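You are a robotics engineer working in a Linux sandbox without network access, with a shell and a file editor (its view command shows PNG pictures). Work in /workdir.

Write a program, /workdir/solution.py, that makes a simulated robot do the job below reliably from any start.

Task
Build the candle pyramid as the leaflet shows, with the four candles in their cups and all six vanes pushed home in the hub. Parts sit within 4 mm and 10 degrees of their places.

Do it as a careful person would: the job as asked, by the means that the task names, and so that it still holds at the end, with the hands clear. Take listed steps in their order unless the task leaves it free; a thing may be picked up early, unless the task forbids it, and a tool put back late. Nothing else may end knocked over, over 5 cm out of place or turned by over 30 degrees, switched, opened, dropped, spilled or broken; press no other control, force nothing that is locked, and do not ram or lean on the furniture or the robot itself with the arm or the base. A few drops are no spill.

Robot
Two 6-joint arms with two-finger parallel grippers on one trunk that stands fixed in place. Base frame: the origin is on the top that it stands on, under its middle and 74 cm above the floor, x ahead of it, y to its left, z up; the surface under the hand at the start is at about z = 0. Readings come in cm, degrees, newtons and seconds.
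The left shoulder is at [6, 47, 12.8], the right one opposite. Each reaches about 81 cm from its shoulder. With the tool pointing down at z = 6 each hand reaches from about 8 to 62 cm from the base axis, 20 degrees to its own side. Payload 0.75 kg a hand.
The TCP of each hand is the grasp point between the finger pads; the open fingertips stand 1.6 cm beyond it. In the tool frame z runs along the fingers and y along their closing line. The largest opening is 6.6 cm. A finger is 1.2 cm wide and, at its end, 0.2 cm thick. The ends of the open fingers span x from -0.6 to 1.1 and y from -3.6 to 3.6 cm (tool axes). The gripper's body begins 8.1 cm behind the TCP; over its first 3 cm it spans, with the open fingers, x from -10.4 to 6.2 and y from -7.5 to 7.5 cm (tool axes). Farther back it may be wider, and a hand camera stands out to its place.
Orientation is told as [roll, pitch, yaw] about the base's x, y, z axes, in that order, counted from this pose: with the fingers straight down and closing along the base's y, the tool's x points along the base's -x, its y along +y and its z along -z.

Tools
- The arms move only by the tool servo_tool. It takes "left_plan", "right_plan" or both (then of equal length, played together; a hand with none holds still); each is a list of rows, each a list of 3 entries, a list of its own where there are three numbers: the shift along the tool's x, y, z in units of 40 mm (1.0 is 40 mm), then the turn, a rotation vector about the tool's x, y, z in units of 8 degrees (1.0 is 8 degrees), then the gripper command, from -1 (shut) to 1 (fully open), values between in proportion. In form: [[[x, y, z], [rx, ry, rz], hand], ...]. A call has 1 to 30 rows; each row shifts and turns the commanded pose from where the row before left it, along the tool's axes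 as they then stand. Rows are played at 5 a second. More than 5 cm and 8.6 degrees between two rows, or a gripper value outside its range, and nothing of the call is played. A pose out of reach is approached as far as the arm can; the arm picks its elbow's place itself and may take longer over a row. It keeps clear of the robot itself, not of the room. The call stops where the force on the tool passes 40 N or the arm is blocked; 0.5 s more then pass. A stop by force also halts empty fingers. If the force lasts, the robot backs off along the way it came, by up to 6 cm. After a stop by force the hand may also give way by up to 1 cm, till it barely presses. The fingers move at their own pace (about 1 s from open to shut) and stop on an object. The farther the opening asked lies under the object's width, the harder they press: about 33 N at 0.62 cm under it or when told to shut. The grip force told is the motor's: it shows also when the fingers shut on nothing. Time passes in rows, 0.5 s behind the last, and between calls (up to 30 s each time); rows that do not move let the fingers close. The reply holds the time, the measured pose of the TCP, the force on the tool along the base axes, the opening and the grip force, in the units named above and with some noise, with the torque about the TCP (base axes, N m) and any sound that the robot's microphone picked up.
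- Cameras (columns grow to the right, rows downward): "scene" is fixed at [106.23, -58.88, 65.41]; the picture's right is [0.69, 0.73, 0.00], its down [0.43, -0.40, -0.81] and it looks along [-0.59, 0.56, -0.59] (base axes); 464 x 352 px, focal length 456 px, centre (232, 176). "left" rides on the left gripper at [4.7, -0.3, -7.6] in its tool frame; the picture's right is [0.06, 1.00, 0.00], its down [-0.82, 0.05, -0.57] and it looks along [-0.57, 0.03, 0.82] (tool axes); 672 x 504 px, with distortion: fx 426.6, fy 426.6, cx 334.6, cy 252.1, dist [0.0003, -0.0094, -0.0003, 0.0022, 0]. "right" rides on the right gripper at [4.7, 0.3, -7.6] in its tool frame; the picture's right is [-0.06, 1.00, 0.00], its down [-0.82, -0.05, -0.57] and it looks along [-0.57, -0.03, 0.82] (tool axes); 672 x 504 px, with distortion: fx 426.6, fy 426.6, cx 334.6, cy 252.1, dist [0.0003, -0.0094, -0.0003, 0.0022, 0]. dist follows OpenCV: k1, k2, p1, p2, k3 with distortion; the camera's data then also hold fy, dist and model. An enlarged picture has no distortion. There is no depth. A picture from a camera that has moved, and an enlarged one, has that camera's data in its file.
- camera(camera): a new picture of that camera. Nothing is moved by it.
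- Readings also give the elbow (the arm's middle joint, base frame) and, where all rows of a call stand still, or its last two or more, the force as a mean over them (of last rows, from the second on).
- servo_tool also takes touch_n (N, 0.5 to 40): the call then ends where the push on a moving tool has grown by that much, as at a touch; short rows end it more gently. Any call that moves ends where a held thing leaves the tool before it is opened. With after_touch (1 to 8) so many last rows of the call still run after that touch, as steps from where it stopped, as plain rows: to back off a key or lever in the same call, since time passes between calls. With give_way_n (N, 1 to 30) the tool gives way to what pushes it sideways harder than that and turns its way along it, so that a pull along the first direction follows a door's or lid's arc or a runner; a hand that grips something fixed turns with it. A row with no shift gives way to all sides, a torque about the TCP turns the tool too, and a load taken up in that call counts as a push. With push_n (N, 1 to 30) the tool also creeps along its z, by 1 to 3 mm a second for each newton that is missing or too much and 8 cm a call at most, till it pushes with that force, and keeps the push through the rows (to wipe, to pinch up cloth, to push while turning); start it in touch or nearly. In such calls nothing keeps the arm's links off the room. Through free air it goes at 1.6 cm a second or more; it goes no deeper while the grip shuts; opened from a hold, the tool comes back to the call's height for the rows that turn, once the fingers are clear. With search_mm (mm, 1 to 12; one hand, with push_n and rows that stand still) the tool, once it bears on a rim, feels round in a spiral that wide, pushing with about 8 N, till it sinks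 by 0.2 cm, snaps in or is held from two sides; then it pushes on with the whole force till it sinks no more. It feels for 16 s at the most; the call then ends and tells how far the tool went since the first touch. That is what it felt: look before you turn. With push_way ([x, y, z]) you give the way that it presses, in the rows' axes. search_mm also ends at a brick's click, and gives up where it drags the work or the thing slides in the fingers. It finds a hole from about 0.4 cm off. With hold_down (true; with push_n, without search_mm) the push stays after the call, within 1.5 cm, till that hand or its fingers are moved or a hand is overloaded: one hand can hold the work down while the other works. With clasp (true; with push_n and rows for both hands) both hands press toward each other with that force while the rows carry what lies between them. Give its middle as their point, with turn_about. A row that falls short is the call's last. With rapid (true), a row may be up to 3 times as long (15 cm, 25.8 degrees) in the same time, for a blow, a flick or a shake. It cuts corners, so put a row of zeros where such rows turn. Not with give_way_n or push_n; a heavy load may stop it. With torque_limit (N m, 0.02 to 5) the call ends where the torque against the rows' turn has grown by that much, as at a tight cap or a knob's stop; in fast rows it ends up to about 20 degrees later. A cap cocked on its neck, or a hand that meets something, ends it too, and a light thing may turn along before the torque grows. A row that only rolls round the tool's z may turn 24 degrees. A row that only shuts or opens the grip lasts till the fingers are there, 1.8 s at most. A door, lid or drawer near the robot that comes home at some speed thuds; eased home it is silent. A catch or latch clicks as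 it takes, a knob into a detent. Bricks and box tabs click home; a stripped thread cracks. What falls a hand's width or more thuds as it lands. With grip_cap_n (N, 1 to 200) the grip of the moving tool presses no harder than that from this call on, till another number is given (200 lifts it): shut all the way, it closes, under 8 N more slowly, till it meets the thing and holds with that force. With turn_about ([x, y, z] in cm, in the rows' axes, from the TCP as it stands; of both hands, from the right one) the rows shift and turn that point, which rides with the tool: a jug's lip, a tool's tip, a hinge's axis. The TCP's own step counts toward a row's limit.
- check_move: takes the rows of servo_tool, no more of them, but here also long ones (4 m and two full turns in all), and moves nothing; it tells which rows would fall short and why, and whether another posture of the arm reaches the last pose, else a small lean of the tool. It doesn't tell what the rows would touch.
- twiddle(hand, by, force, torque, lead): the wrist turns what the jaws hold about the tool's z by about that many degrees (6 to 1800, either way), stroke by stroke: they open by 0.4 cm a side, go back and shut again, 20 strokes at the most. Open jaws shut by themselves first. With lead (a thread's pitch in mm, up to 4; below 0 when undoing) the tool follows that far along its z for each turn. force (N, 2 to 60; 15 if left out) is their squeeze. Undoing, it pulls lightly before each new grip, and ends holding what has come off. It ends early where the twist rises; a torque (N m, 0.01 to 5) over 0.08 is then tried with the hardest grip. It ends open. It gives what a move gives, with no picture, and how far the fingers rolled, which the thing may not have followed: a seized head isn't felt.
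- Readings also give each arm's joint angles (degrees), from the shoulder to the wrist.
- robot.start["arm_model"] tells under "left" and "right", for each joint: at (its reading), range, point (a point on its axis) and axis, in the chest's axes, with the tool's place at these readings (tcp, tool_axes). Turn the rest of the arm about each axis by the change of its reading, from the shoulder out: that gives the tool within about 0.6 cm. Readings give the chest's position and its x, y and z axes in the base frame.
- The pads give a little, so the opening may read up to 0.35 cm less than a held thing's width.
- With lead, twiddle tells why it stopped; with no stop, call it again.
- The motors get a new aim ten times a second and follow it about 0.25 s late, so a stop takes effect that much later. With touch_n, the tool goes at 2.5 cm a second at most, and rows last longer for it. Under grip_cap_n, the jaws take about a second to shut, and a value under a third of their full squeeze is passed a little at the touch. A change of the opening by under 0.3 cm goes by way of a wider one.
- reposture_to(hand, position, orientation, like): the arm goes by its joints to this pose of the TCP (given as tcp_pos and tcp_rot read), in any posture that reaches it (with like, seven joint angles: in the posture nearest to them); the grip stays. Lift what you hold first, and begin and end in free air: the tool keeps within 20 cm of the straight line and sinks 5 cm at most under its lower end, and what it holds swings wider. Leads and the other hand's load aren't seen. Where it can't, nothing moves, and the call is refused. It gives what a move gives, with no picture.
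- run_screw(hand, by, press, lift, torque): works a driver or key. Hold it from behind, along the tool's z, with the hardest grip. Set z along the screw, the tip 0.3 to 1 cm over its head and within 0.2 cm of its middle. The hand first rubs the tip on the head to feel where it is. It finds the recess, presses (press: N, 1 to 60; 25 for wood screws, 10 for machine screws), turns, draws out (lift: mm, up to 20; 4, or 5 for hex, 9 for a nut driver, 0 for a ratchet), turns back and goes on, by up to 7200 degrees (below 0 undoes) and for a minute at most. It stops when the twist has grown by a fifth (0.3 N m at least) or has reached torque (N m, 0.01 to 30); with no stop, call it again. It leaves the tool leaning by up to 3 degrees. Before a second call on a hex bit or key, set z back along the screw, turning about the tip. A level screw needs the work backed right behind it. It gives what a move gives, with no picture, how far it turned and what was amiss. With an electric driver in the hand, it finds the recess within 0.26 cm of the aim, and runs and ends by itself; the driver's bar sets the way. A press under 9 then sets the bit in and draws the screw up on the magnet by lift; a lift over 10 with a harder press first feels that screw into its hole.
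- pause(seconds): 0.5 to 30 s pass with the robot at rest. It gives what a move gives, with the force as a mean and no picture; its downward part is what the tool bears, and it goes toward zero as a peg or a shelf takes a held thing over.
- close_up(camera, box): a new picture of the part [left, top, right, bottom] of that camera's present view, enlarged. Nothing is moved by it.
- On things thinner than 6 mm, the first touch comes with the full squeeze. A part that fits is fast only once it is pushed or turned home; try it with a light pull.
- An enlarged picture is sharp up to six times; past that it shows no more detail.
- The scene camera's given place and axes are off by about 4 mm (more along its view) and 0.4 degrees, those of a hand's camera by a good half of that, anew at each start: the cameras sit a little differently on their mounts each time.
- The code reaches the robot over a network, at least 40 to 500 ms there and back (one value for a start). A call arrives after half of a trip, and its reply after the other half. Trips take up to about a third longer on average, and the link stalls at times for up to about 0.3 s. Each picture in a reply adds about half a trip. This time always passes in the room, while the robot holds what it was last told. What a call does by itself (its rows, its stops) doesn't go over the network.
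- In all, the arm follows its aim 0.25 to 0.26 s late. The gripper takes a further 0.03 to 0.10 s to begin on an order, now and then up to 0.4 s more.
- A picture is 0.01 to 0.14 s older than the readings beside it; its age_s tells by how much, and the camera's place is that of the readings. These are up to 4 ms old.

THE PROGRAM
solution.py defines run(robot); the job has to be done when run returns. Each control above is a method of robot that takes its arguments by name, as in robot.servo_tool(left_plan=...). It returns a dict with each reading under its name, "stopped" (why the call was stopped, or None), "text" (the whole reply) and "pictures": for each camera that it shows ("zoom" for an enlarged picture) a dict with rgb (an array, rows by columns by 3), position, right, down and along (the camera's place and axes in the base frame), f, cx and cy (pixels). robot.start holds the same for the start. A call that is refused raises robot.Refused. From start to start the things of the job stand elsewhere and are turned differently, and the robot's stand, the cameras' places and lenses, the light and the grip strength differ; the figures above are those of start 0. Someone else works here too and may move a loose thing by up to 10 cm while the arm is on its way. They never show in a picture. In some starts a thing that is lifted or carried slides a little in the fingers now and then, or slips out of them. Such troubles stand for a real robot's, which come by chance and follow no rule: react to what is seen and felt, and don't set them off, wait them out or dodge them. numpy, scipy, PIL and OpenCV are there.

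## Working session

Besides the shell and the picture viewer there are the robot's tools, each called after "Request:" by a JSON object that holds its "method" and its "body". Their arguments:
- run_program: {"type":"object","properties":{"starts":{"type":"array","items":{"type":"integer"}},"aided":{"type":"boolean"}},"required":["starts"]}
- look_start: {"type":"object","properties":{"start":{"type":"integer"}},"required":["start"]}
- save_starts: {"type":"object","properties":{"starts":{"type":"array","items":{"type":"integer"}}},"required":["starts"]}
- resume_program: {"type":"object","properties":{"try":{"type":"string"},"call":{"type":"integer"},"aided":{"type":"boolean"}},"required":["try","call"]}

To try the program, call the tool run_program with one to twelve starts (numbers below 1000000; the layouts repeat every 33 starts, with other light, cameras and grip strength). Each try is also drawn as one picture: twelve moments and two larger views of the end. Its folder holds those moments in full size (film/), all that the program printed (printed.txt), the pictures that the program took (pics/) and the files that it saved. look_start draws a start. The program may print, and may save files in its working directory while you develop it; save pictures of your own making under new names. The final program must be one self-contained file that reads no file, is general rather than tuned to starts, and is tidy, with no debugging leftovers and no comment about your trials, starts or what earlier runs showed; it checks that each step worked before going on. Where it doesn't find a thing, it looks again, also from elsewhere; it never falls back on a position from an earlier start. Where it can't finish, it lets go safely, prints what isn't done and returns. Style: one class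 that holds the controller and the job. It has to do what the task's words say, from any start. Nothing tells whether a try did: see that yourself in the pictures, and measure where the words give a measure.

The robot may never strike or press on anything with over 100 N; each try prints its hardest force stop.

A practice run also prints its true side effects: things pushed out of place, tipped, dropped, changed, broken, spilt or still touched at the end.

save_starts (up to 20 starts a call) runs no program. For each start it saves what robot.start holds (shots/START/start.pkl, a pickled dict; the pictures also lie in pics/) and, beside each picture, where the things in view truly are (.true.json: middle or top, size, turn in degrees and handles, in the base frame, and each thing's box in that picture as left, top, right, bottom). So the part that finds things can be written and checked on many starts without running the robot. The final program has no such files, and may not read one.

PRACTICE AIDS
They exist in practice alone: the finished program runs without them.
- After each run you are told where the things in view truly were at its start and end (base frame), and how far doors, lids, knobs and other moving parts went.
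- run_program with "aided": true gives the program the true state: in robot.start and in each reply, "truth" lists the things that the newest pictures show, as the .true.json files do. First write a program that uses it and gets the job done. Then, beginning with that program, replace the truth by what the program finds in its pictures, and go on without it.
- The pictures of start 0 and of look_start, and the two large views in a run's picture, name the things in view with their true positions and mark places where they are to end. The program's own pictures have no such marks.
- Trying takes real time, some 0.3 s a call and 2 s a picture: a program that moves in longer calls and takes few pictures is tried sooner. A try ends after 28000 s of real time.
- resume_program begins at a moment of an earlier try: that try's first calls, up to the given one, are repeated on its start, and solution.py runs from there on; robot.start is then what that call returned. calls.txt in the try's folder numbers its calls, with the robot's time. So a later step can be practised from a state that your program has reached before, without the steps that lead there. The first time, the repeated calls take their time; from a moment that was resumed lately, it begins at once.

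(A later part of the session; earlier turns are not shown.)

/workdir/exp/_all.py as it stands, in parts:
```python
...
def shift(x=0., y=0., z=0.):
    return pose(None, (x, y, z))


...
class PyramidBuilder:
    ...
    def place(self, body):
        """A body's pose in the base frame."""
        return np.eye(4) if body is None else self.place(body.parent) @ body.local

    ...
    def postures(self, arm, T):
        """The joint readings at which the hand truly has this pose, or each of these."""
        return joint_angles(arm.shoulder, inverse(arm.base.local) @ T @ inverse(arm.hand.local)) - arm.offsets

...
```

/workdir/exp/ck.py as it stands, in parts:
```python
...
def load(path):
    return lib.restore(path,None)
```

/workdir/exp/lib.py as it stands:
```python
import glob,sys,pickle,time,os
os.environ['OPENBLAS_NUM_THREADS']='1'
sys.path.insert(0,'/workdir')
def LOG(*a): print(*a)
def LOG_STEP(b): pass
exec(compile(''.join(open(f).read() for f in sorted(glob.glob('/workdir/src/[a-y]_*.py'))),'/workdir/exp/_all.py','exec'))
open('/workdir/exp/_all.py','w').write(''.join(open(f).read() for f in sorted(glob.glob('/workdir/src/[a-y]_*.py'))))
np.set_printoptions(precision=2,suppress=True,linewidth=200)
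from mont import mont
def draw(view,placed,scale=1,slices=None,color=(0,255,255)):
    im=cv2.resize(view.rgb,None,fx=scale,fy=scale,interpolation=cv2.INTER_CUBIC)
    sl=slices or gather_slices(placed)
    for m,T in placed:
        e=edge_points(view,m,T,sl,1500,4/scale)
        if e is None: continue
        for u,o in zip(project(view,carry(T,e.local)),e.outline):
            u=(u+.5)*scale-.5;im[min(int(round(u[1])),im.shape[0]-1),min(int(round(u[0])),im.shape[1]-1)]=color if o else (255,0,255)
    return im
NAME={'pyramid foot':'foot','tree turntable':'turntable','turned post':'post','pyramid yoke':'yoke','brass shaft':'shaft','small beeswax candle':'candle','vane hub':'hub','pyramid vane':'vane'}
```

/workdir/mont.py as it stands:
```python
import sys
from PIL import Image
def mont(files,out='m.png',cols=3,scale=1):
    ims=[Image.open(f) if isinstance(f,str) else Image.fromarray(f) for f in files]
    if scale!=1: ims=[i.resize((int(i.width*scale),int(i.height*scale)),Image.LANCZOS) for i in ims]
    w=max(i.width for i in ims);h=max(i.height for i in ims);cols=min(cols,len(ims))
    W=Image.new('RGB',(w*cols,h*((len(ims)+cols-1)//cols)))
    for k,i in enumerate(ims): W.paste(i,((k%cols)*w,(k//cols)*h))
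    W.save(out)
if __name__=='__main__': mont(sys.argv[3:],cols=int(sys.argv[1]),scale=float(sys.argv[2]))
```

```bash
cd /workdir; cat src/b_view.py src/c_fit.py
```

```text
# ---------------------------------------------------------------- pictures

def project(view, points):
    """Pixels and depths of points given in the camera's axes."""
    depth = np.maximum(points[..., 2], .5)
    x, y = points[..., 0] / depth, points[..., 1] / depth
    if view.dist is not None:
        k1, k2, p1, p2, k3 = view.dist
        r2 = np.minimum(x * x + y * y, 1.5)
        radial = 1 + r2 * (k1 + r2 * (k2 + r2 * k3))
        x, y = (x * radial + 2 * p1 * x * y + p2 * (r2 + 2 * x * x), y * radial + p1 * (r2 + 2 * y * y) + 2 * p2 * x * y)
    return np.stack([view.cx + view.f * x, view.cy + view.fy * y], -1)


def picture_pose(picture):
    u, _, vt = np.linalg.svd(np.array([picture['right'], picture['down'], picture['along']], float).T)
    return pose(u @ vt, picture['position'])


def make_view(picture, cast=(0., 0.)):
    rgb = np.ascontiguousarray(picture['rgb'][..., :3])
    return Record(rgb=rgb, size=np.array(rgb.shape[1::-1]), f=picture['f'], fy=picture.get('fy', picture['f']),
                  cx=picture['cx'] - .5, cy=picture['cy'] - .5, dist=picture.get('dist'), cast=cast)


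def sight_lines(view, pixels):
    return unit(np.c_[(pixels - (view.cx, view.cy)) / (view.f, view.fy), np.ones(len(pixels))])


def inside(view, pixels, margin=0.):
    return ((pixels >= margin) & (pixels <= view.size - 1 - margin)).all(-1)


def gather_slices(placed, everything=False):
    """The convex slices of (model, pose) pairs in a camera's axes, but for those that the camera is in."""
    planes = [m.planes @ T[:3, :3].T for m, T in placed]
    levels = np.concatenate([m.levels + p @ T[:3, 3] for (m, T), p in zip(placed, planes)])
    keep = (levels < 0).any(1) | everything
    return Record(planes=np.concatenate(planes)[keep], levels=levels[keep],
                  centres=np.concatenate([carry(T, m.centres) for m, T in placed])[keep],
                  radii=np.concatenate([m.radii for m, _ in placed])[keep])


def hidden(points, slices):
    """Which points a camera at the origin cannot see for the slices."""
    reach = norm(points, axis=1)
    rays = points / reach[:, None]
    along = rays @ slices.centres.T
    near = ((slices.centres ** 2).sum(1) - along ** 2 < slices.radii ** 2) & (along - slices.radii < reach[:, None])
    ray, piece = np.nonzero(near)
    rate = (slices.planes[piece] @ rays[ray, :, None])[..., 0]
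    meet = (slices.levels[piece] - .012) / np.where(np.abs(rate) < 1e-9, 1e-9, rate)
    enter = np.where(rate < 0, meet, 0).max(1, initial=0)
    leave = np.minimum(np.where(rate >= 0, meet, np.inf).min(1, initial=np.inf), reach[ray] - .03)
    out = np.zeros(len(points), bool)
    out[ray[enter < leave]] = True
    return out


def edge_points(view, model, T, slices, most=220, spacing=3.):
    """Evenly spread points on the visible edges of a model whose pose in the camera's axes is T."""
    eye = inverse(T)[:3, 3]
    edges = model.edges
    sight = unit(eye - edges[:, 0])
    facing = (edges[:, 2:] * sight[:, None]).sum(2)
    outline = (facing[:, 0] > 0) != (facing[:, 1] > 0)
    index = np.nonzero(outline | (model.sharp & (facing.min(1) > .12)))[0]
    ends = carry(T, edges[index, :2])
    pixels = project(view, ends)
    seen = (ends[..., 2].min(1) > 1) & (pixels.max(1) > 0).all(1) & (pixels.min(1) < view.size).all(1)
    length = np.minimum(norm(pixels[:, 1] - pixels[:, 0], axis=1), view.size[0]) * seen
    total = np.cumsum(length)
    count = int(min(most, total[-1] / spacing)) if len(total) else 0
    if count < 1:
        return None
    marks = (np.arange(count) + .5) / count * total[-1]
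    k = np.searchsorted(total, marks)
    part = ((total[k] - marks) / length[k])[:, None]
    points = ends[k, 0] * part + ends[k, 1] * (1 - part)
    keep = inside(view, project(view, points), 2)
    possible = keep.sum()
    if slices is not None:
        keep[keep] = ~hidden(points[keep], slices)
    if not keep.any():
        return None
    k, points, part = k[keep], points[keep], part[keep]
    way = unit(pixels[k, 1] - pixels[k, 0])
    normals = np.stack([way[:, 1], -way[:, 0]], 1)
    edge = index[k]
    outward = project(view, points + .02 * (edges[edge, 2] + edges[edge, 3]) @ T[:3, :3].T) - project(view, points)
    normals *= np.where((outward * normals).sum(1) < 0, -1, 1)[:, None]
    return Record(local=carry(inverse(T), points), normals=normals, outline=outline[edge], edge=edge, part=part,
                  material=model.edge_material[edge], step=total[-1] / count, share=len(k) / max(possible, 1))


def pixel_rates(view, points):
    """How pixels move with a small shift and turn of their points, all in the camera's axes: n x 2 x 6."""
    x, y, z = points.T
    zero, x, y = np.zeros_like(z), x / z, y / z
    return view.f * np.stack([np.stack([1 / z, zero, -x / z, -x * y, 1 + x * x, -y], 1),
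                              np.stack([zero, 1 / z, -y / z, -1 - y * y, x * y, x], 1)], 1)


def edge_profiles(view, pixels, normals, reach):
    """Colour contrast across each edge point, at every half pixel up to reach on both sides."""
    offsets = np.arange(-2 * reach - 2, 2 * reach + 3) / 2
    along = np.stack([-normals[:, 1], normals[:, 0]], 1)
    spots = (pixels[:, None, None] + offsets[None, None, :, None] * normals[:, None, None]
             + np.array([-1.2, 0, 1.2])[None, :, None, None] * along[:, None, None]).astype(np.float32)
    colours = cv2.remap(view.tone, spots.reshape(-1, len(offsets), 2), None, cv2.INTER_LINEAR,
                        borderMode=cv2.BORDER_REPLICATE).reshape(len(pixels), 3, len(offsets), 3).mean(1)
    return offsets[1:-1], norm(colours[:, 2:] - colours[:, :-2], axis=2)


def edge_peaks(offsets, contrast):
    """Places and strengths of the contrast's peaks; strength 0 where there is none."""
    before, here, after = contrast[:, :-2], contrast[:, 1:-1], contrast[:, 2:]
    peak = (here > before) & (here >= after)
    places = offsets[1:-1] + .25 * (after - before) / np.where(peak, 2 * here - before - after, np.inf)
    return places, here * peak


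def tone_of(rgb):
    """The picture in channels in which a change of hue counts for more than a shadow."""
    root = np.sqrt(cv2.GaussianBlur(rgb, (0, 0), .6).astype(np.float32) + 8)
    return cv2.transform(root, np.array([[.33, .33, .33], [1, -1, 0], [.4, .4, -.8]], np.float32))


def tints(rgb):
    """How much redder than green, and how much greener than blue, as logarithms."""
    logs = np.log(rgb.astype(np.float32) + 6)
    return logs[..., 0] - logs[..., 1], logs[..., 1] - logs[..., 2]


# For each material the soft limits of its hue, its saturation (the board's is 0.55) and its brightness.
ANY = -999, -998, 998, 999
COLOURS = {PALE: ((-25, 0, 32, 42), (.03, .1, .4, .62), (30, 70, 998, 999)),
           RED: ((54, 68, 105, 125), (.25, .5, 998, 999), (12, 30, 998, 999)),
           BRASS: ((-10, 5, 30, 42), (.62, .9, 998, 999), ANY),
           WAX: ((-8, 3, 26, 34), (.75, 1.05, 998, 999), (30, 60, 998, 999)),
           DARK: ((33, 41, 64, 115), (.12, .27, .95, 1.25), (20, 45, 998, 999)),
           WHITE: (ANY, (-2, -1, .13, .26), (80, 140, 998, 999)),
           GREEN: ((-110, -80, -22, -8), (.2, .45, 998, 999), (10, 25, 998, 999)),
           BLACK: (ANY, ANY, (-2, -1, 55, 95)),
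           BOARD: ((12, 21, 32, 40), (.33, .48, .8, 1.05), (30, 70, 998, 999))}
COLOUR_TABLES = [np.array([np.interp(steps, COLOURS[m][k], (0, 1, 1, 0)) for m in sorted(COLOURS)], np.float32).T
                 for k, steps in enumerate((np.arange(-180, 181), np.arange(361) / 100, np.arange(256)))]
BOARD_TINTS = np.array([.25, .5])
TELLING = np.array([.35, 1, .5, 1, 1, .7, 1, 1, 1])


def material_chances(view, materials=slice(None)):
    rgb = cv2.GaussianBlur(view.rgb, (0, 0), .7)
    red, yellow = tints(rgb)
    red, yellow = red - view.cast[0], yellow - view.cast[1]
    steps = np.degrees(np.arctan2(red, yellow)) + 180, np.minimum(np.hypot(red, yellow) * 100, 360), rgb.max(2)
    hue, saturation, brightness = (t[:, materials][s.astype(np.int32)] for t, s in zip(COLOUR_TABLES, steps))
    return hue * saturation * brightness


def window(view, pixels, margin, scale=1.):
    """The part of a view round these pixels, made ready for fitting; None if next to nothing is left."""
    low = np.clip(pixels.min(0) - margin, 0, view.size).astype(int)
    high = np.clip(pixels.max(0) + margin, 0, view.size).astype(int)
    size = ((high - low) * scale).astype(int)
    if size.min() < 20:
        return None
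    rgb = cv2.resize(view.rgb[low[1]:high[1], low[0]:high[0]], tuple(size), interpolation=cv2.INTER_AREA)
    kx, ky = size / (high - low)
    return Record(rgb=rgb, size=size, f=view.f * kx, fy=view.fy * ky, cx=(view.cx + .5 - low[0]) * kx - .5,
                  cy=(view.cy + .5 - low[1]) * ky - .5, dist=view.dist, cast=view.cast, tone=tone_of(rgb), maps={})


def enlarged(view, zoom):
    return Record(rgb=cv2.resize(view.rgb, None, fx=zoom, fy=zoom), size=view.size * zoom, f=view.f * zoom,
                  fy=view.fy * zoom, cx=(view.cx + .5) * zoom - .5, cy=(view.cy + .5) * zoom - .5, dist=None,
                  cast=view.cast)


def paste(view, tile):
    """Copies a sharper view of the same camera into a view, at that view's exposure."""
    k = view.f / tile.f
    move = np.array([[k, 0, view.cx - k * tile.cx], [0, k, view.cy - k * tile.cy]])
    rgb = cv2.warpAffine(tile.rgb, move, tuple(view.size), borderMode=cv2.BORDER_REPLICATE)
    (left, top), (right, bottom) = np.maximum(np.round([move @ (-.5, -.5, 1), move @ (*(tile.size - .5), 1)] + np.array(.5)), 0).astype(int)
    old, new = view.rgb[top:bottom, left:right], rgb[top:bottom, left:right]
    light = [cv2.blur(part.astype(np.float32) + 10, (61, 61)) for part in (old, new)]
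    old[:] = np.clip(new * light[0] / light[1], 0, 255)


# ---------------------------------------------------------------- fitting models to a picture

FINEST = 26.  # pixels for each cm; sharper pictures are shrunk to this
JITTER = np.array([(x, y) for x in np.linspace(-5, 5, 5) for y in np.linspace(-5, 5, 5)])[:, None]


def clue_maps(view, level):
    """Edge direction and material maps of the picture shrunk by 2 ** level, as rows of one table."""
    if level not in view.maps:
        if level == 0:
            gx, gy = (cv2.Sobel(view.tone, cv2.CV_32F, a, 1 - a, scale=.25) for a in (1, 0))
            total = np.ones((1, 3), np.float32)
            xx, yy, xy = (cv2.transform(a * b, total) for a, b in ((gx, gx), (gy, gy), (gx, gy)))
            scale = 1 / (xx + yy + .25)
            sharp = np.dstack([(xx - yy) * scale, 2 * xy * scale, material_chances(view)])
        else:
            clue_maps(view, level - 1)
            finer = view.maps[level - 1][0]
            sharp = finer[:-1:2] + finer[1::2]
            sharp = (sharp[:, :-1:2] + sharp[:, 1::2]) / 4
            sharp[..., :2] *= 1.35
        view.maps[level] = sharp, cv2.GaussianBlur(sharp, (5, 5), .9)
    return view.maps[level][1]


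def look_up(view, level, pixels, channels):
    table = clue_maps(view, level)
    height, width, depth = table.shape
    cells = ((pixels + .5) * .5 ** level).astype(np.int32)
    within = (pixels[..., 0] >= 0) & (pixels[..., 1] >= 0) & (cells[..., 0] < width) & (cells[..., 1] < height)
    index = (cells[..., 1] * width + cells[..., 0]) * depth * within
    return [table.ravel()[index + c] * within for c in channels]


def skin_dots(view, model, T, slices, most=90):
    """Visible dots on a model's skin, in the camera's axes, with their materials."""
    points = carry(T, model.dots)
    keep = ((model.dot_normals @ T[:3, :3].T * unit(points)).sum(1) < -.3) & (points[:, 2] > 1)
    keep &= inside(view, project(view, points))
    keep[keep] = ~hidden(points[keep], slices)
    index = np.nonzero(keep)[0]
    index = index[np.linspace(0, len(index) - 1, min(most, len(index))).astype(int)]
    return points[index], model.dot_material[index]


def clue_score(view, level, edge_pixels, normals, dot_pixels, materials):
    """How well outlines and colours agree with the picture; leading axes count the guesses."""
    score = 0.
    if normals.shape[-2]:
        a, b = look_up(view, level, edge_pixels, (0, 1))
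        score = (a * (normals[..., 0] ** 2 - normals[..., 1] ** 2) + b * 2 * normals[..., 0] * normals[..., 1]).mean(-1)
    if len(materials):
        weight = TELLING[materials]
        score = score + look_up(view, level, dot_pixels, (2 + materials,))[0] @ weight / weight.sum()
    return score


def clues(view, model, T, slices, edge_count, dot_count):
    """Edge points with their normals and skin dots with their materials, in the camera's axes."""
    edges = edge_points(view, model, T, slices, edge_count, 2.)
    return edges and (carry(T, edges.local), edges.normals, *skin_dots(view, model, T, slices, dot_count))


def sweep(view, model, T, root, slices, random):
    """Searches widely for a model near T; root's columns span its likely errors, as twists in its own axes.

    Returns a few distinct answers, in units of these columns."""
    seen, width = clues(view, model, T, slices, 170, 80), root.shape[1]
    if seen is None:
        return []
    points, normals, dots, materials = seen
    pixels, rates = project(view, points), pixel_rates(view, points) @ twists(T) @ root
    dots, dot_rates = project(view, dots), pixel_rates(view, dots) @ twists(T) @ root
    _, sway, modes = np.linalg.svd(rates.reshape(-1, width) / np.sqrt(len(pixels)), full_matrices=False)
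    modes, sway = modes[sway > .6][:8], sway[sway > .6][:8]
    if not len(sway) or sway[0] < 1.5:
        return []
    start = np.concatenate([pixels, dots]).astype(np.float32)
    moves = (np.concatenate([rates, dot_rates]) @ modes.T).reshape(-1, len(sway)).T.astype(np.float32)
    normals = normals.astype(np.float32)

    def score(guesses, level):
        at = start + (guesses.astype(np.float32) @ moves).reshape(len(guesses), -1, 2)
        return (clue_score(view, level, at[:, :len(pixels)], normals, at[:, len(pixels):], materials)
                - .012 * (guesses ** 2).sum(1))

    size = np.sqrt(pixels.var(0).sum())
    top = int(np.clip(np.log2(min(sway[0] / 2.5, size / 4) + .1), 0, 4))
    count = int(np.clip(np.prod(np.maximum(1, 2.5 * sway / 2 ** top)) * 20, 200, 2500))
    guesses = random.normal(size=(count, len(sway))) * 1.35
    guesses[0] = 0
    families = None
    for level in range(top, -1, -1):
        step = np.minimum(2. ** level / sway, .6)
        if families is None:
            families = distinct(guesses[np.argsort(-score(guesses, level))[:200]], sway, 2.5 * 2 ** level, 10)
        for scale in (1.1, .6):
            tries = families[:, None] + random.normal(size=(len(families), 36, len(sway))) * step * scale
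            tries[:, 0] = families
            values = score(tries.reshape(-1, len(sway)), level).reshape(len(families), -1)
            best = np.take_along_axis(tries, np.argsort(-values, 1)[:, :4, None], 1)
            families = (best * np.array([.4, .3, .2, .1])[:, None]).sum(1)
        values = score(families, level)
        families = distinct(families[np.argsort(-values)][:(values > values.max() - .25).sum()], sway, 2.5, 7)
    return list(families[:3] @ modes)


def distinct(guesses, sway, apart, most):
    kept = [guesses[0]]
    for guess in guesses[1:]:
        if len(kept) < most and norm((np.array(kept) - guess) * sway, axis=1).min() > apart:
            kept.append(guess)
    return np.array(kept)


def edge_matches(view, model, T, slices, reach):
    """The picture's edges next to a model's: for each point its offsets, strengths and rate of change."""
    edges = edge_points(view, model, T, slices)
    if edges is None:
        return None
    points = carry(T, edges.local)
    edges.places, strength = edge_peaks(*edge_profiles(view, project(view, points), edges.normals, reach))
    edges.strength = np.maximum(strength - .15, 0) / (strength + .6)
    edges.rates = (edges.normals[:, None] @ pixel_rates(view, points))[:, 0]
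    return edges


def pick_edges(edges, expected, slack):
    """For each point the offset of the likeliest edge near the expected one, and a weight for it."""
    fit = edges.strength / (1 + ((edges.places - expected[:, None]) / slack) ** 2) ** 2
    best = fit.argmax(1)[:, None]
    return np.take_along_axis(edges.places, best, 1)[:, 0], np.take_along_axis(fit, best, 1)[:, 0]


def refine(view, model, T, root, start, slices):
    """Draws a model onto the nearest edges, from start (in units of root's columns) on, and rates the outcome."""
    z = start.copy()
    for reach, slack in ((5, 2.5), (3, 1.3), (2, .8)):
        U = T @ nudge(root @ z)
        edges = edge_matches(view, model, U, slices(U), reach)
        if edges is None:
            return None
        rates, step = edges.rates @ twists(U) @ root, np.zeros_like(z)
        for _ in range(3):
            offsets, support = pick_edges(edges, rates @ step, slack)
            weighted = rates.T * support * min(edges.step / 8, 1) * 9 / (1 + slack)
            step = np.linalg.solve(weighted @ rates + np.eye(len(z)), weighted @ offsets - z)
        z += step
    U = T @ nudge(root @ z)
    dots, materials = skin_dots(view, model, U, slices(U))
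    colour = clue_score(view, 0, np.zeros((0, 2)), np.zeros((0, 2)), project(view, dots), materials)
    found = np.minimum(pick_edges(edges, rates @ step, 2.)[1] / .3, 1)
    slight = .1 * len(found) * np.eye(len(z))
    possible = np.linalg.inv(np.linalg.cholesky(rates.T @ rates + slight))
    weakest = np.linalg.eigvalsh(possible @ ((rates.T * found) @ rates + found.mean() * slight) @ possible.T)[0]
    return Record(z=z, pose=U, certainty=weighted @ rates, share=edges.share, parts=(found.mean(), weakest, colour),
                  length=len(found) * edges.step * U[2, 3] / view.f,
                  score=float(.45 * found.mean() + .3 * weakest + .25 * colour))


def fit(view, model, T, root, slices, random):
    """The best fit of a model that is expected at T in the camera's axes; None where it cannot be seen."""
    corners = carry(T, model.corners[::max(1, len(model.corners) // 60)])
    corners = corners[corners[:, 2] > 1]
    if not len(corners):
        return None
    sway = np.sqrt(((pixel_rates(view, corners) @ twists(T) @ root) ** 2).sum((1, 2)).mean())
    scale = min(1., FINEST * np.median(corners[:, 2]) / view.f)
    part = window(view, project(view, corners), 3 * sway + 16 / scale, scale)
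    if part is None:
        return None
    starts = sweep(part, model, T, root, slices(T), random)
    if len(starts) < 2:
        starts.append(np.zeros(root.shape[1]))
    fits = [refine(part, model, T, root, z, slices) for z in starts]
    best = max(filter(None, fits), key=lambda f: f.score - .004 * f.z @ f.z, default=None)
    if best:
        best.sway = sway * scale
    return best


def fit_noise(view, points, T):
    """What a fit to these points of a model cannot be better than, for blurred edges and a model that is not quite
    true; worst in depth."""
    middle, radius = points.mean(0), max(1.6 * np.sqrt(points.var(0).sum()), .8)
    sight = middle - inverse(T)[:3, 3]
    blur = .008 + .2 * max(norm(sight) / view.f, 1 / FINEST)
    across = np.eye(3) - np.outer(unit(sight), unit(sight))
    noise = spread(blur, np.degrees(1.5 * blur / radius))
    noise[:3, :3] += np.outer(sight, sight) * (1.5 * blur / radius) ** 2
    noise[3:, 3:] += across * (2 * blur * np.sqrt(norm(sight) / radius) / radius) ** 2
    axes = twists(shift(*middle))
    return axes @ noise @ axes.T


def colour_spots(view, material, size):
    """The middles of patches of a material that are about size pixels wide, the clearest first."""
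    chance = cv2.GaussianBlur(material_chances(view, [material])[..., 0], (0, 0), max(size / 3.2, .8))
    reach = 2 * int(max(size * .6, 2)) + 1
    rows, columns = np.nonzero((chance == cv2.dilate(chance, np.ones((reach, reach), np.uint8))) & (chance > .28))
    spots = np.c_[columns, rows][np.argsort(-chance[rows, columns])]
    return spots[np.sort(np.unique(spots // (reach // 2), axis=0, return_index=True)[1])].astype(float)


def rough_score(view, model, T):
    """How well a rough pose (camera's axes) agrees with the picture, and that pose moved onto it."""
    seen = clues(view, model, T, gather_slices([(model, T)]), 70, 50)
    if not seen or len(seen[0]) < 12:
        return 0., T
    points, normals, dots, materials = seen
    scores = clue_score(view, 1, project(view, points) + JITTER, normals, project(view, dots) + JITTER, materials)
    return scores.max() * min(1, len(points) / 30), shift(*JITTER[scores.argmax(), 0] * T[2, 3] / view.f) @ T
```

```bash
cd /workdir; grep -n "TROUBLE" runs/027_*/log.txt | cut -c1-150; grep -B8 "cannot go straight" runs/027_*/log.txt | cut -c1-220 | head -40; cat exp/ck.py exp/seq.py
```

```text
runs/027_start0/log.txt:61:[62 106s] TROUBLE the post is not where it was
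runs/027_start0/log.txt:266:[272 432s] TROUBLE the hub cannot be seen well enough at its seat
runs/027_start0/log.txt:339:[353 548s] TROUBLE the hub cannot be seen well enough at its seat
runs/027_start0/log.txt:431:[450 706s] TROUBLE the hub cannot be seen well enough at its seat
runs/027_start0/log.txt:920:[881 1309s] TROUBLE the left arm cannot go straight there
runs/027_start10/log.txt:523:[470 751s] TROUBLE the vane does not go in
runs/027_start2/log.txt:99:[99 143s] TROUBLE the post is not where it was
runs/027_start2/log.txt:103:[123 156s] TROUBLE no hand can bring the post to its seat
runs/027_start2/log.txt:107:[134 156s] TROUBLE no hand can bring the post to its seat
runs/027_start2/log.txt:111:[145 156s] TROUBLE no hand can bring the post to its seat
runs/027_start2/log.txt:115:[156 156s] TROUBLE no hand can bring the post to its seat
runs/027_start2/log.txt:119:[167 156s] TROUBLE no hand can bring the post to its seat
runs/027_start2/log.txt:123:[178 156s] TROUBLE no hand can bring the post to its seat
runs/027_start2/log.txt:127:[189 156s] TROUBLE no hand can bring the post to its seat
runs/027_start26/log.txt:255:[236 335s] TROUBLE the hub cannot be seen well enough at its seat
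runs/027_start26/log.txt:291:[283 396s] TROUBLE the hub cannot be seen well enough at its seat
runs/027_start26/log.txt:332:[338 478s] TROUBLE the hub cannot be seen well enough at its seat
runs/027_start26/log.txt:370:[387 539s] TROUBLE the hub cannot be seen well enough at its seat
runs/027_start26/log.txt:466:[491 676s] TROUBLE the hub does not go home
runs/027_start26/log.txt:492:[528 726s] TROUBLE the hub cannot be seen well enough at its seat
runs/027_start26/log.txt:543:[592 812s] TROUBLE the hub cannot be seen well enough at its seat
runs/027_start5/log.txt:23:[29 75s] TROUBLE the fingers did not get a good hold of the yoke
runs/027_start5/log.txt:144:[163 278s] TROUBLE no hand can bring the yoke to its seat
runs/027_start5/log.txt:148:[175 298s] TROUBLE no hand can bring the yoke to its seat
runs/027_start5/log.txt:152:[185 298s] TROUBLE no hand can bring the yoke to its seat
runs/027_start5/log.txt:156:[195 298s] TROUBLE no hand can bring the yoke to its seat
runs/027_start5/log.txt:160:[205 298s] TROUBLE no hand can bring the yoke to its seat
runs/027_start5/log.txt:164:[215 298s] TROUBLE no hand can bring the yoke to its seat
runs/027_start5/log.txt:168:[225 298s] TROUBLE no hand can bring the yoke to its seat
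runs/027_start5/log.txt:172:[235 298s] TROUBLE no hand can bring the yoke to its seat
runs/027_start7/log.txt:28:[28 67s] TROUBLE the turntable is not where it was
runs/027_start7/log.txt:277:[272 471s] TROUBLE the hub cannot be seen well enough at its seat
runs/027_start7/log.txt:318:[320 547s] TROUBLE the hub cannot be seen well enough at its seat
runs/027_start7/log.txt:377:[393 685s] TROUBLE the hub cannot be seen well enough at its seat
runs/027_start7/log.txt:415:[439 763s] TROUBLE the hub cannot be seen well enough at its seat
runs/027_start7/log.txt:436:[473 820s] TROUBLE the hub slipped out of the fingers
runs/027_start7/log.txt:449:[516 892s] TROUBLE the hub is not to be found
runs/027_start7/log.txt:462:[558 965s] TROUBLE the hub is not to be found
runs/027_start0/log.txt-[876 1302s] TRUTH hub [49.4, -1.9, 20.6] t6 d[ 0.2  -0.08  0.11] | vane [43.0, -2.3, 22.4] t76 d[ 0.1  -0.12  0.19] | 
runs/027_start0/log.txt-[876 1302s] seen [0.74 0.09]
runs/027_start0/log.txt-[878 1305s]   look left f427 hub+.72/z1.4/s.2 vane+.79/z.6/s.7
runs/027_start0/log.txt-[879 1305s]   look scene f2430 hub+.77/z2.8/s.4 vane+.80/z1.1/s.6
runs/027_start0/log.txt-[880 1305s]   look right f640 hub+.81/z1.5/s.2 vane+.79/z1.6/s.7
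runs/027_start0/log.txt-[880 1305s]   doubt [0.02 0.04 0.04]
runs/027_start0/log.txt-[880 1305s] TRUTH hub [49.6, -2.0, 20.5] t4 d[ 0.15 -0.09  0.19] | vane [43.8, -2.4, 22.1] t75 d[ 0.13 -0.11  0.17] | 
runs/027_start0/log.txt-[880 1305s] in [-0.    0.04] [-6.5, 5.2, -3.0]
runs/027_start0/log.txt:[881 1309s] TROUBLE the left arm cannot go straight there
from lib import *
import lib,io
exec(open('/workdir/exp/dev.py').read().replace("def LOG(*a):","def _LOG(*a):"),lib.__dict__)
from lib import *
def load(path):
    return lib.restore(path,None)
# offline sequence test of the planner with ideal execution
from reach import *
import lib
OUT=[]
lib.LOG=lambda *a:None
class Ideal(PyramidBuilder):
    def park(s,arm,insist=True): s.set_joints(arm,s.postures(arm,pose(aim(-20*arm.side,80),(28,36*arm.side,30))))
    def go(s,arm,goal,insist=True):
        t=time.time();p=s.route(arm,goal)
        if not p: OUT.append('NOROUTE')
        elif time.time()-t>4: OUT.append(f'(route{time.time()-t:.0f}s)')
        s.set_joints(arm,goal)
    def trace(s,arm,poses,learning=0):
        q=s.postures(arm,poses[-1])
        if not np.isfinite(q).all(): OUT.append('NOSLIDE');return
        s.set_joints(arm,q)
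    def set_fingers(s,arm,opening,force=0): arm.opening=opening;arm.gap=opening or s.width-.1
    def look(s,c,bodies,points=None): return [True]*len(bodies)
    def watch(s,*a,**k): pass
    def review(s,*a): pass
    def census(s): OUT.append('TROUBLE:'+str(s.last_trouble))
    def find_rotor(s,c): pass
    def enter(s,arm,seat,stage): s.slide(arm,s.hand_at(arm,seat,stage[0]))
    def let_go(s,arm,parent):
        b=arm.held;super().let_go(arm,parent)
        if b.seat: b.local=b.seat.local
        else: b.local=shift(z=.25)@b.local
    def take(s,p):
        b=p.start.body;s.width=b.kind.grips.widths[p.grip];p.arm.gap=b.kind.grips.gaps[p.grip]
        x=f'{b.name[:2]}{p.arm.name[0].upper()}{p.cost:.0f}'+('' if p.goal.seats else '>')
        if p.goal.seats and b.kind in (POST,TURNTABLE) and p.goal.costs[p.last]>.1: x+='*'
        if b.kind is YOKE: x+=f'k{np.degrees(norm(rotation_vector(inverse(YOKE.grips.poses[p.grip])@YOKE.grips.held[p.grip]))):.0f}'
        OUT.append(x);return super().take(p)
    def turn_rotor(s,a): OUT.append(f'{a:+.0f}');super().turn_rotor(a)
for i in map(int,sys.argv[1:]):
    b=setup(i);b.__class__=Ideal;t0=time.time();OUT.clear()
    V=[p for p in b.of_kind(VANE) if p.known]
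    for p in b.missing(VANE):
        xs=np.array([v.local[:2,3] for v in b.of_kind(VANE) if v.known]);far=[v for v in V if v.local[0,3]>xs[:,0].min()+5] 
        c=[shift(y=d)@v.local for v in far for d in (6.2,-6.2)]+[shift(14,6.2)@v.local for v in V]
        b.put(p,b.board,next(T for T in c if not b.overlaps(p,T)),PLAY)
    b.robot.Refused=Trouble
    for a in b.arms: b.park(a)
    b.plan_seats();b.build()
    print(i,' '.join(OUT),f'{time.time()-t0:.0f}s','' if not b.open_seats() else 'UNDONE',flush=True)
```

```bash
cd /workdir/exp; cat lib.py | head -20; cat reach.py | head -40; ls ../runs/027_start0/ck_08* ../runs/027_start7/ck_0[45]*; cat > t1.py <<'E'
from ck import *
b=load('../runs/027_start0/'+sorted(f for f in os.listdir('../runs/027_start0') if f.startswith('ck_0881'))[0])
a=b.left;print(a.q,a.offsets)
for d in (0,1,2,3,4.5): print(b.postures(a,b.place(a.hand)@shift(z=-d)))
E
python3 t1.py
```

```text
import glob,sys,pickle,time,os
os.environ['OPENBLAS_NUM_THREADS']='1'
sys.path.insert(0,'/workdir')
def LOG(*a): print(*a)
def LOG_STEP(b): pass
exec(compile(''.join(open(f).read() for f in sorted(glob.glob('/workdir/src/[a-y]_*.py'))),'/workdir/exp/_all.py','exec'))
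open('/workdir/exp/_all.py','w').write(''.join(open(f).read() for f in sorted(glob.glob('/workdir/src/[a-y]_*.py'))))
np.set_printoptions(precision=2,suppress=True,linewidth=200)
from mont import mont
def draw(view,placed,scale=1,slices=None,color=(0,255,255)):
    im=cv2.resize(view.rgb,None,fx=scale,fy=scale,interpolation=cv2.INTER_CUBIC)
    sl=slices or gather_slices(placed)
    for m,T in placed:
        e=edge_points(view,m,T,sl,1500,4/scale)
        if e is None: continue
        for u,o in zip(project(view,carry(T,e.local)),e.outline):
            u=(u+.5)*scale-.5;im[min(int(round(u[1])),im.shape[0]-1),min(int(round(u[0])),im.shape[1]-1)]=color if o else (255,0,255)
    return im
NAME={'pyramid foot':'foot','tree turntable':'turntable','turned post':'post','pyramid yoke':'yoke','brass shaft':'shaft','small beeswax candle':'candle','vane hub':'hub','pyramid vane':'vane'}
from lib import *
from tr import truth
os.chdir('/workdir')
class R: pass
def setup(i):
    r=R();r.start=pickle.load(open(f'shots/{i}/start.pkl','rb'));b=PyramidBuilder(r);T=truth(i)
    by=[t for t in T if 'candle' in t['name']][0]['yaw']-90;by=wrap(by,180)
    S=np.array([t for t in T if 'shaft' in t['name']][0]['centre'])
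    b.board.local=shift(S[0],S[1])@spin(EZ,by)@shift(4.15,27.1);B=inverse(b.board.local)
    b.stand.local=shift(b.board.local[0,3]-21,b.board.local[1,3]*0)
    for sort in KINDS:
        ps=[]
        if sort.name in STORES: ps=STORES[sort.name]
        else:
            for t in T:
                if NAME.get(t['name'])==sort.name:
                    c=np.array(t['centre'],float)
                    Rm=turn(EZ,t['yaw']+90) if sort is VANE else turn(EZ,t['yaw'])@turn(EX,t['tilt'])
                    P=B@pose(Rm,c-Rm@sort.model.middle);low=carry(P,sort.model.corners);P[2,3]+=max(0,(ground_under(low)-low[:,2]).max())
                    ps.append(P)
        for p,P in zip(b.missing(sort),ps): b.put(p,b.board,P,PLAY)
    return b

if __name__=='__main__':
  only=os.environ.get('K')
  for i in map(int,sys.argv[1:]):
    b=setup(i);F=b.parts[0];out=f'{i:2d} ';t0=time.time()
    seats=[(TURNTABLE,shift(z=2.6),2.5)]+[(POST,shift(x,0,1.7),3) for x in(-POST_X,POST_X)]+[(YOKE,shift(z=14.1),3),(SHAFT,shift(z=1.7),15)]+[(CANDLE,shift(x,y,1.7),3) for x,y in CUPS]+[(HUB,shift(z=16.5),4)]
    used=[]
    for sort,seat,h in seats:
        body=[p for p in b.parts if p.kind is sort and p not in used][0];used.append(body)
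        if not only or sort.name in only:
            t1=time.time()
            st=b.station(body,body,sort.alike,(0,0,3));go=b.station(body,F,seat@(sort.alike if sort in(YOKE,CANDLE) else spins(10)),(0,0,h),seat=True)
            p=b.plan_job(st,go)
            if not p: out+=f'[{sort.name} NONE] '
            else:
                out+=f'{sort.name[:2]}{p.arm.name[0].upper()}{p.cost:.0f}'+(f'>{p.then.arm.name[0].upper()}{p.then.cost:.0f}' if p.goal is not go else '')
                if sort is YOKE: out+=f"(skew{np.degrees(norm(rotation_vector(inverse(sort.grips.poses[p.grip])@sort.grips.held[p.grip]))):.0f} x{carry(sort.grips.held[p.grip],(.3,0,.7))[0]:.0f} w{sort.grips.widths[p.grip]})"
                out+=(f'[{time.time()-t1:.0f}s]' if time.time()-t1>8 else '')+' '
../runs/027_start0/ck_0801_11.pkl
../runs/027_start0/ck_0807_11.pkl
../runs/027_start0/ck_0881_12.pkl
../runs/027_start0/ck_0896_12.pkl
../runs/027_start7/ck_0406_5.pkl
../runs/027_start7/ck_0439_5.pkl
../runs/027_start7/ck_0452_5.pkl
../runs/027_start7/ck_0462_5.pkl
../runs/027_start7/ck_0473_5.pkl
../runs/027_start7/ck_0516_5.pkl
../runs/027_start7/ck_0558_5.pkl
[-45.67  47.8   19.57 -14.69  84.76 -64.  ] [-0.86 -0.57 -0.28  3.44  1.14  2.33]
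[-45.67  47.8   19.57 -14.69  84.76 -64.  ]
[-45.46  46.96  19.4  -14.78  85.8  -64.01]
[-45.25  46.36  18.74 -14.86  87.07 -64.07]
[-45.03  46.08  17.43 -14.96  88.67 -64.19]
[-44.69    nan    nan    nan    nan    nan]
```

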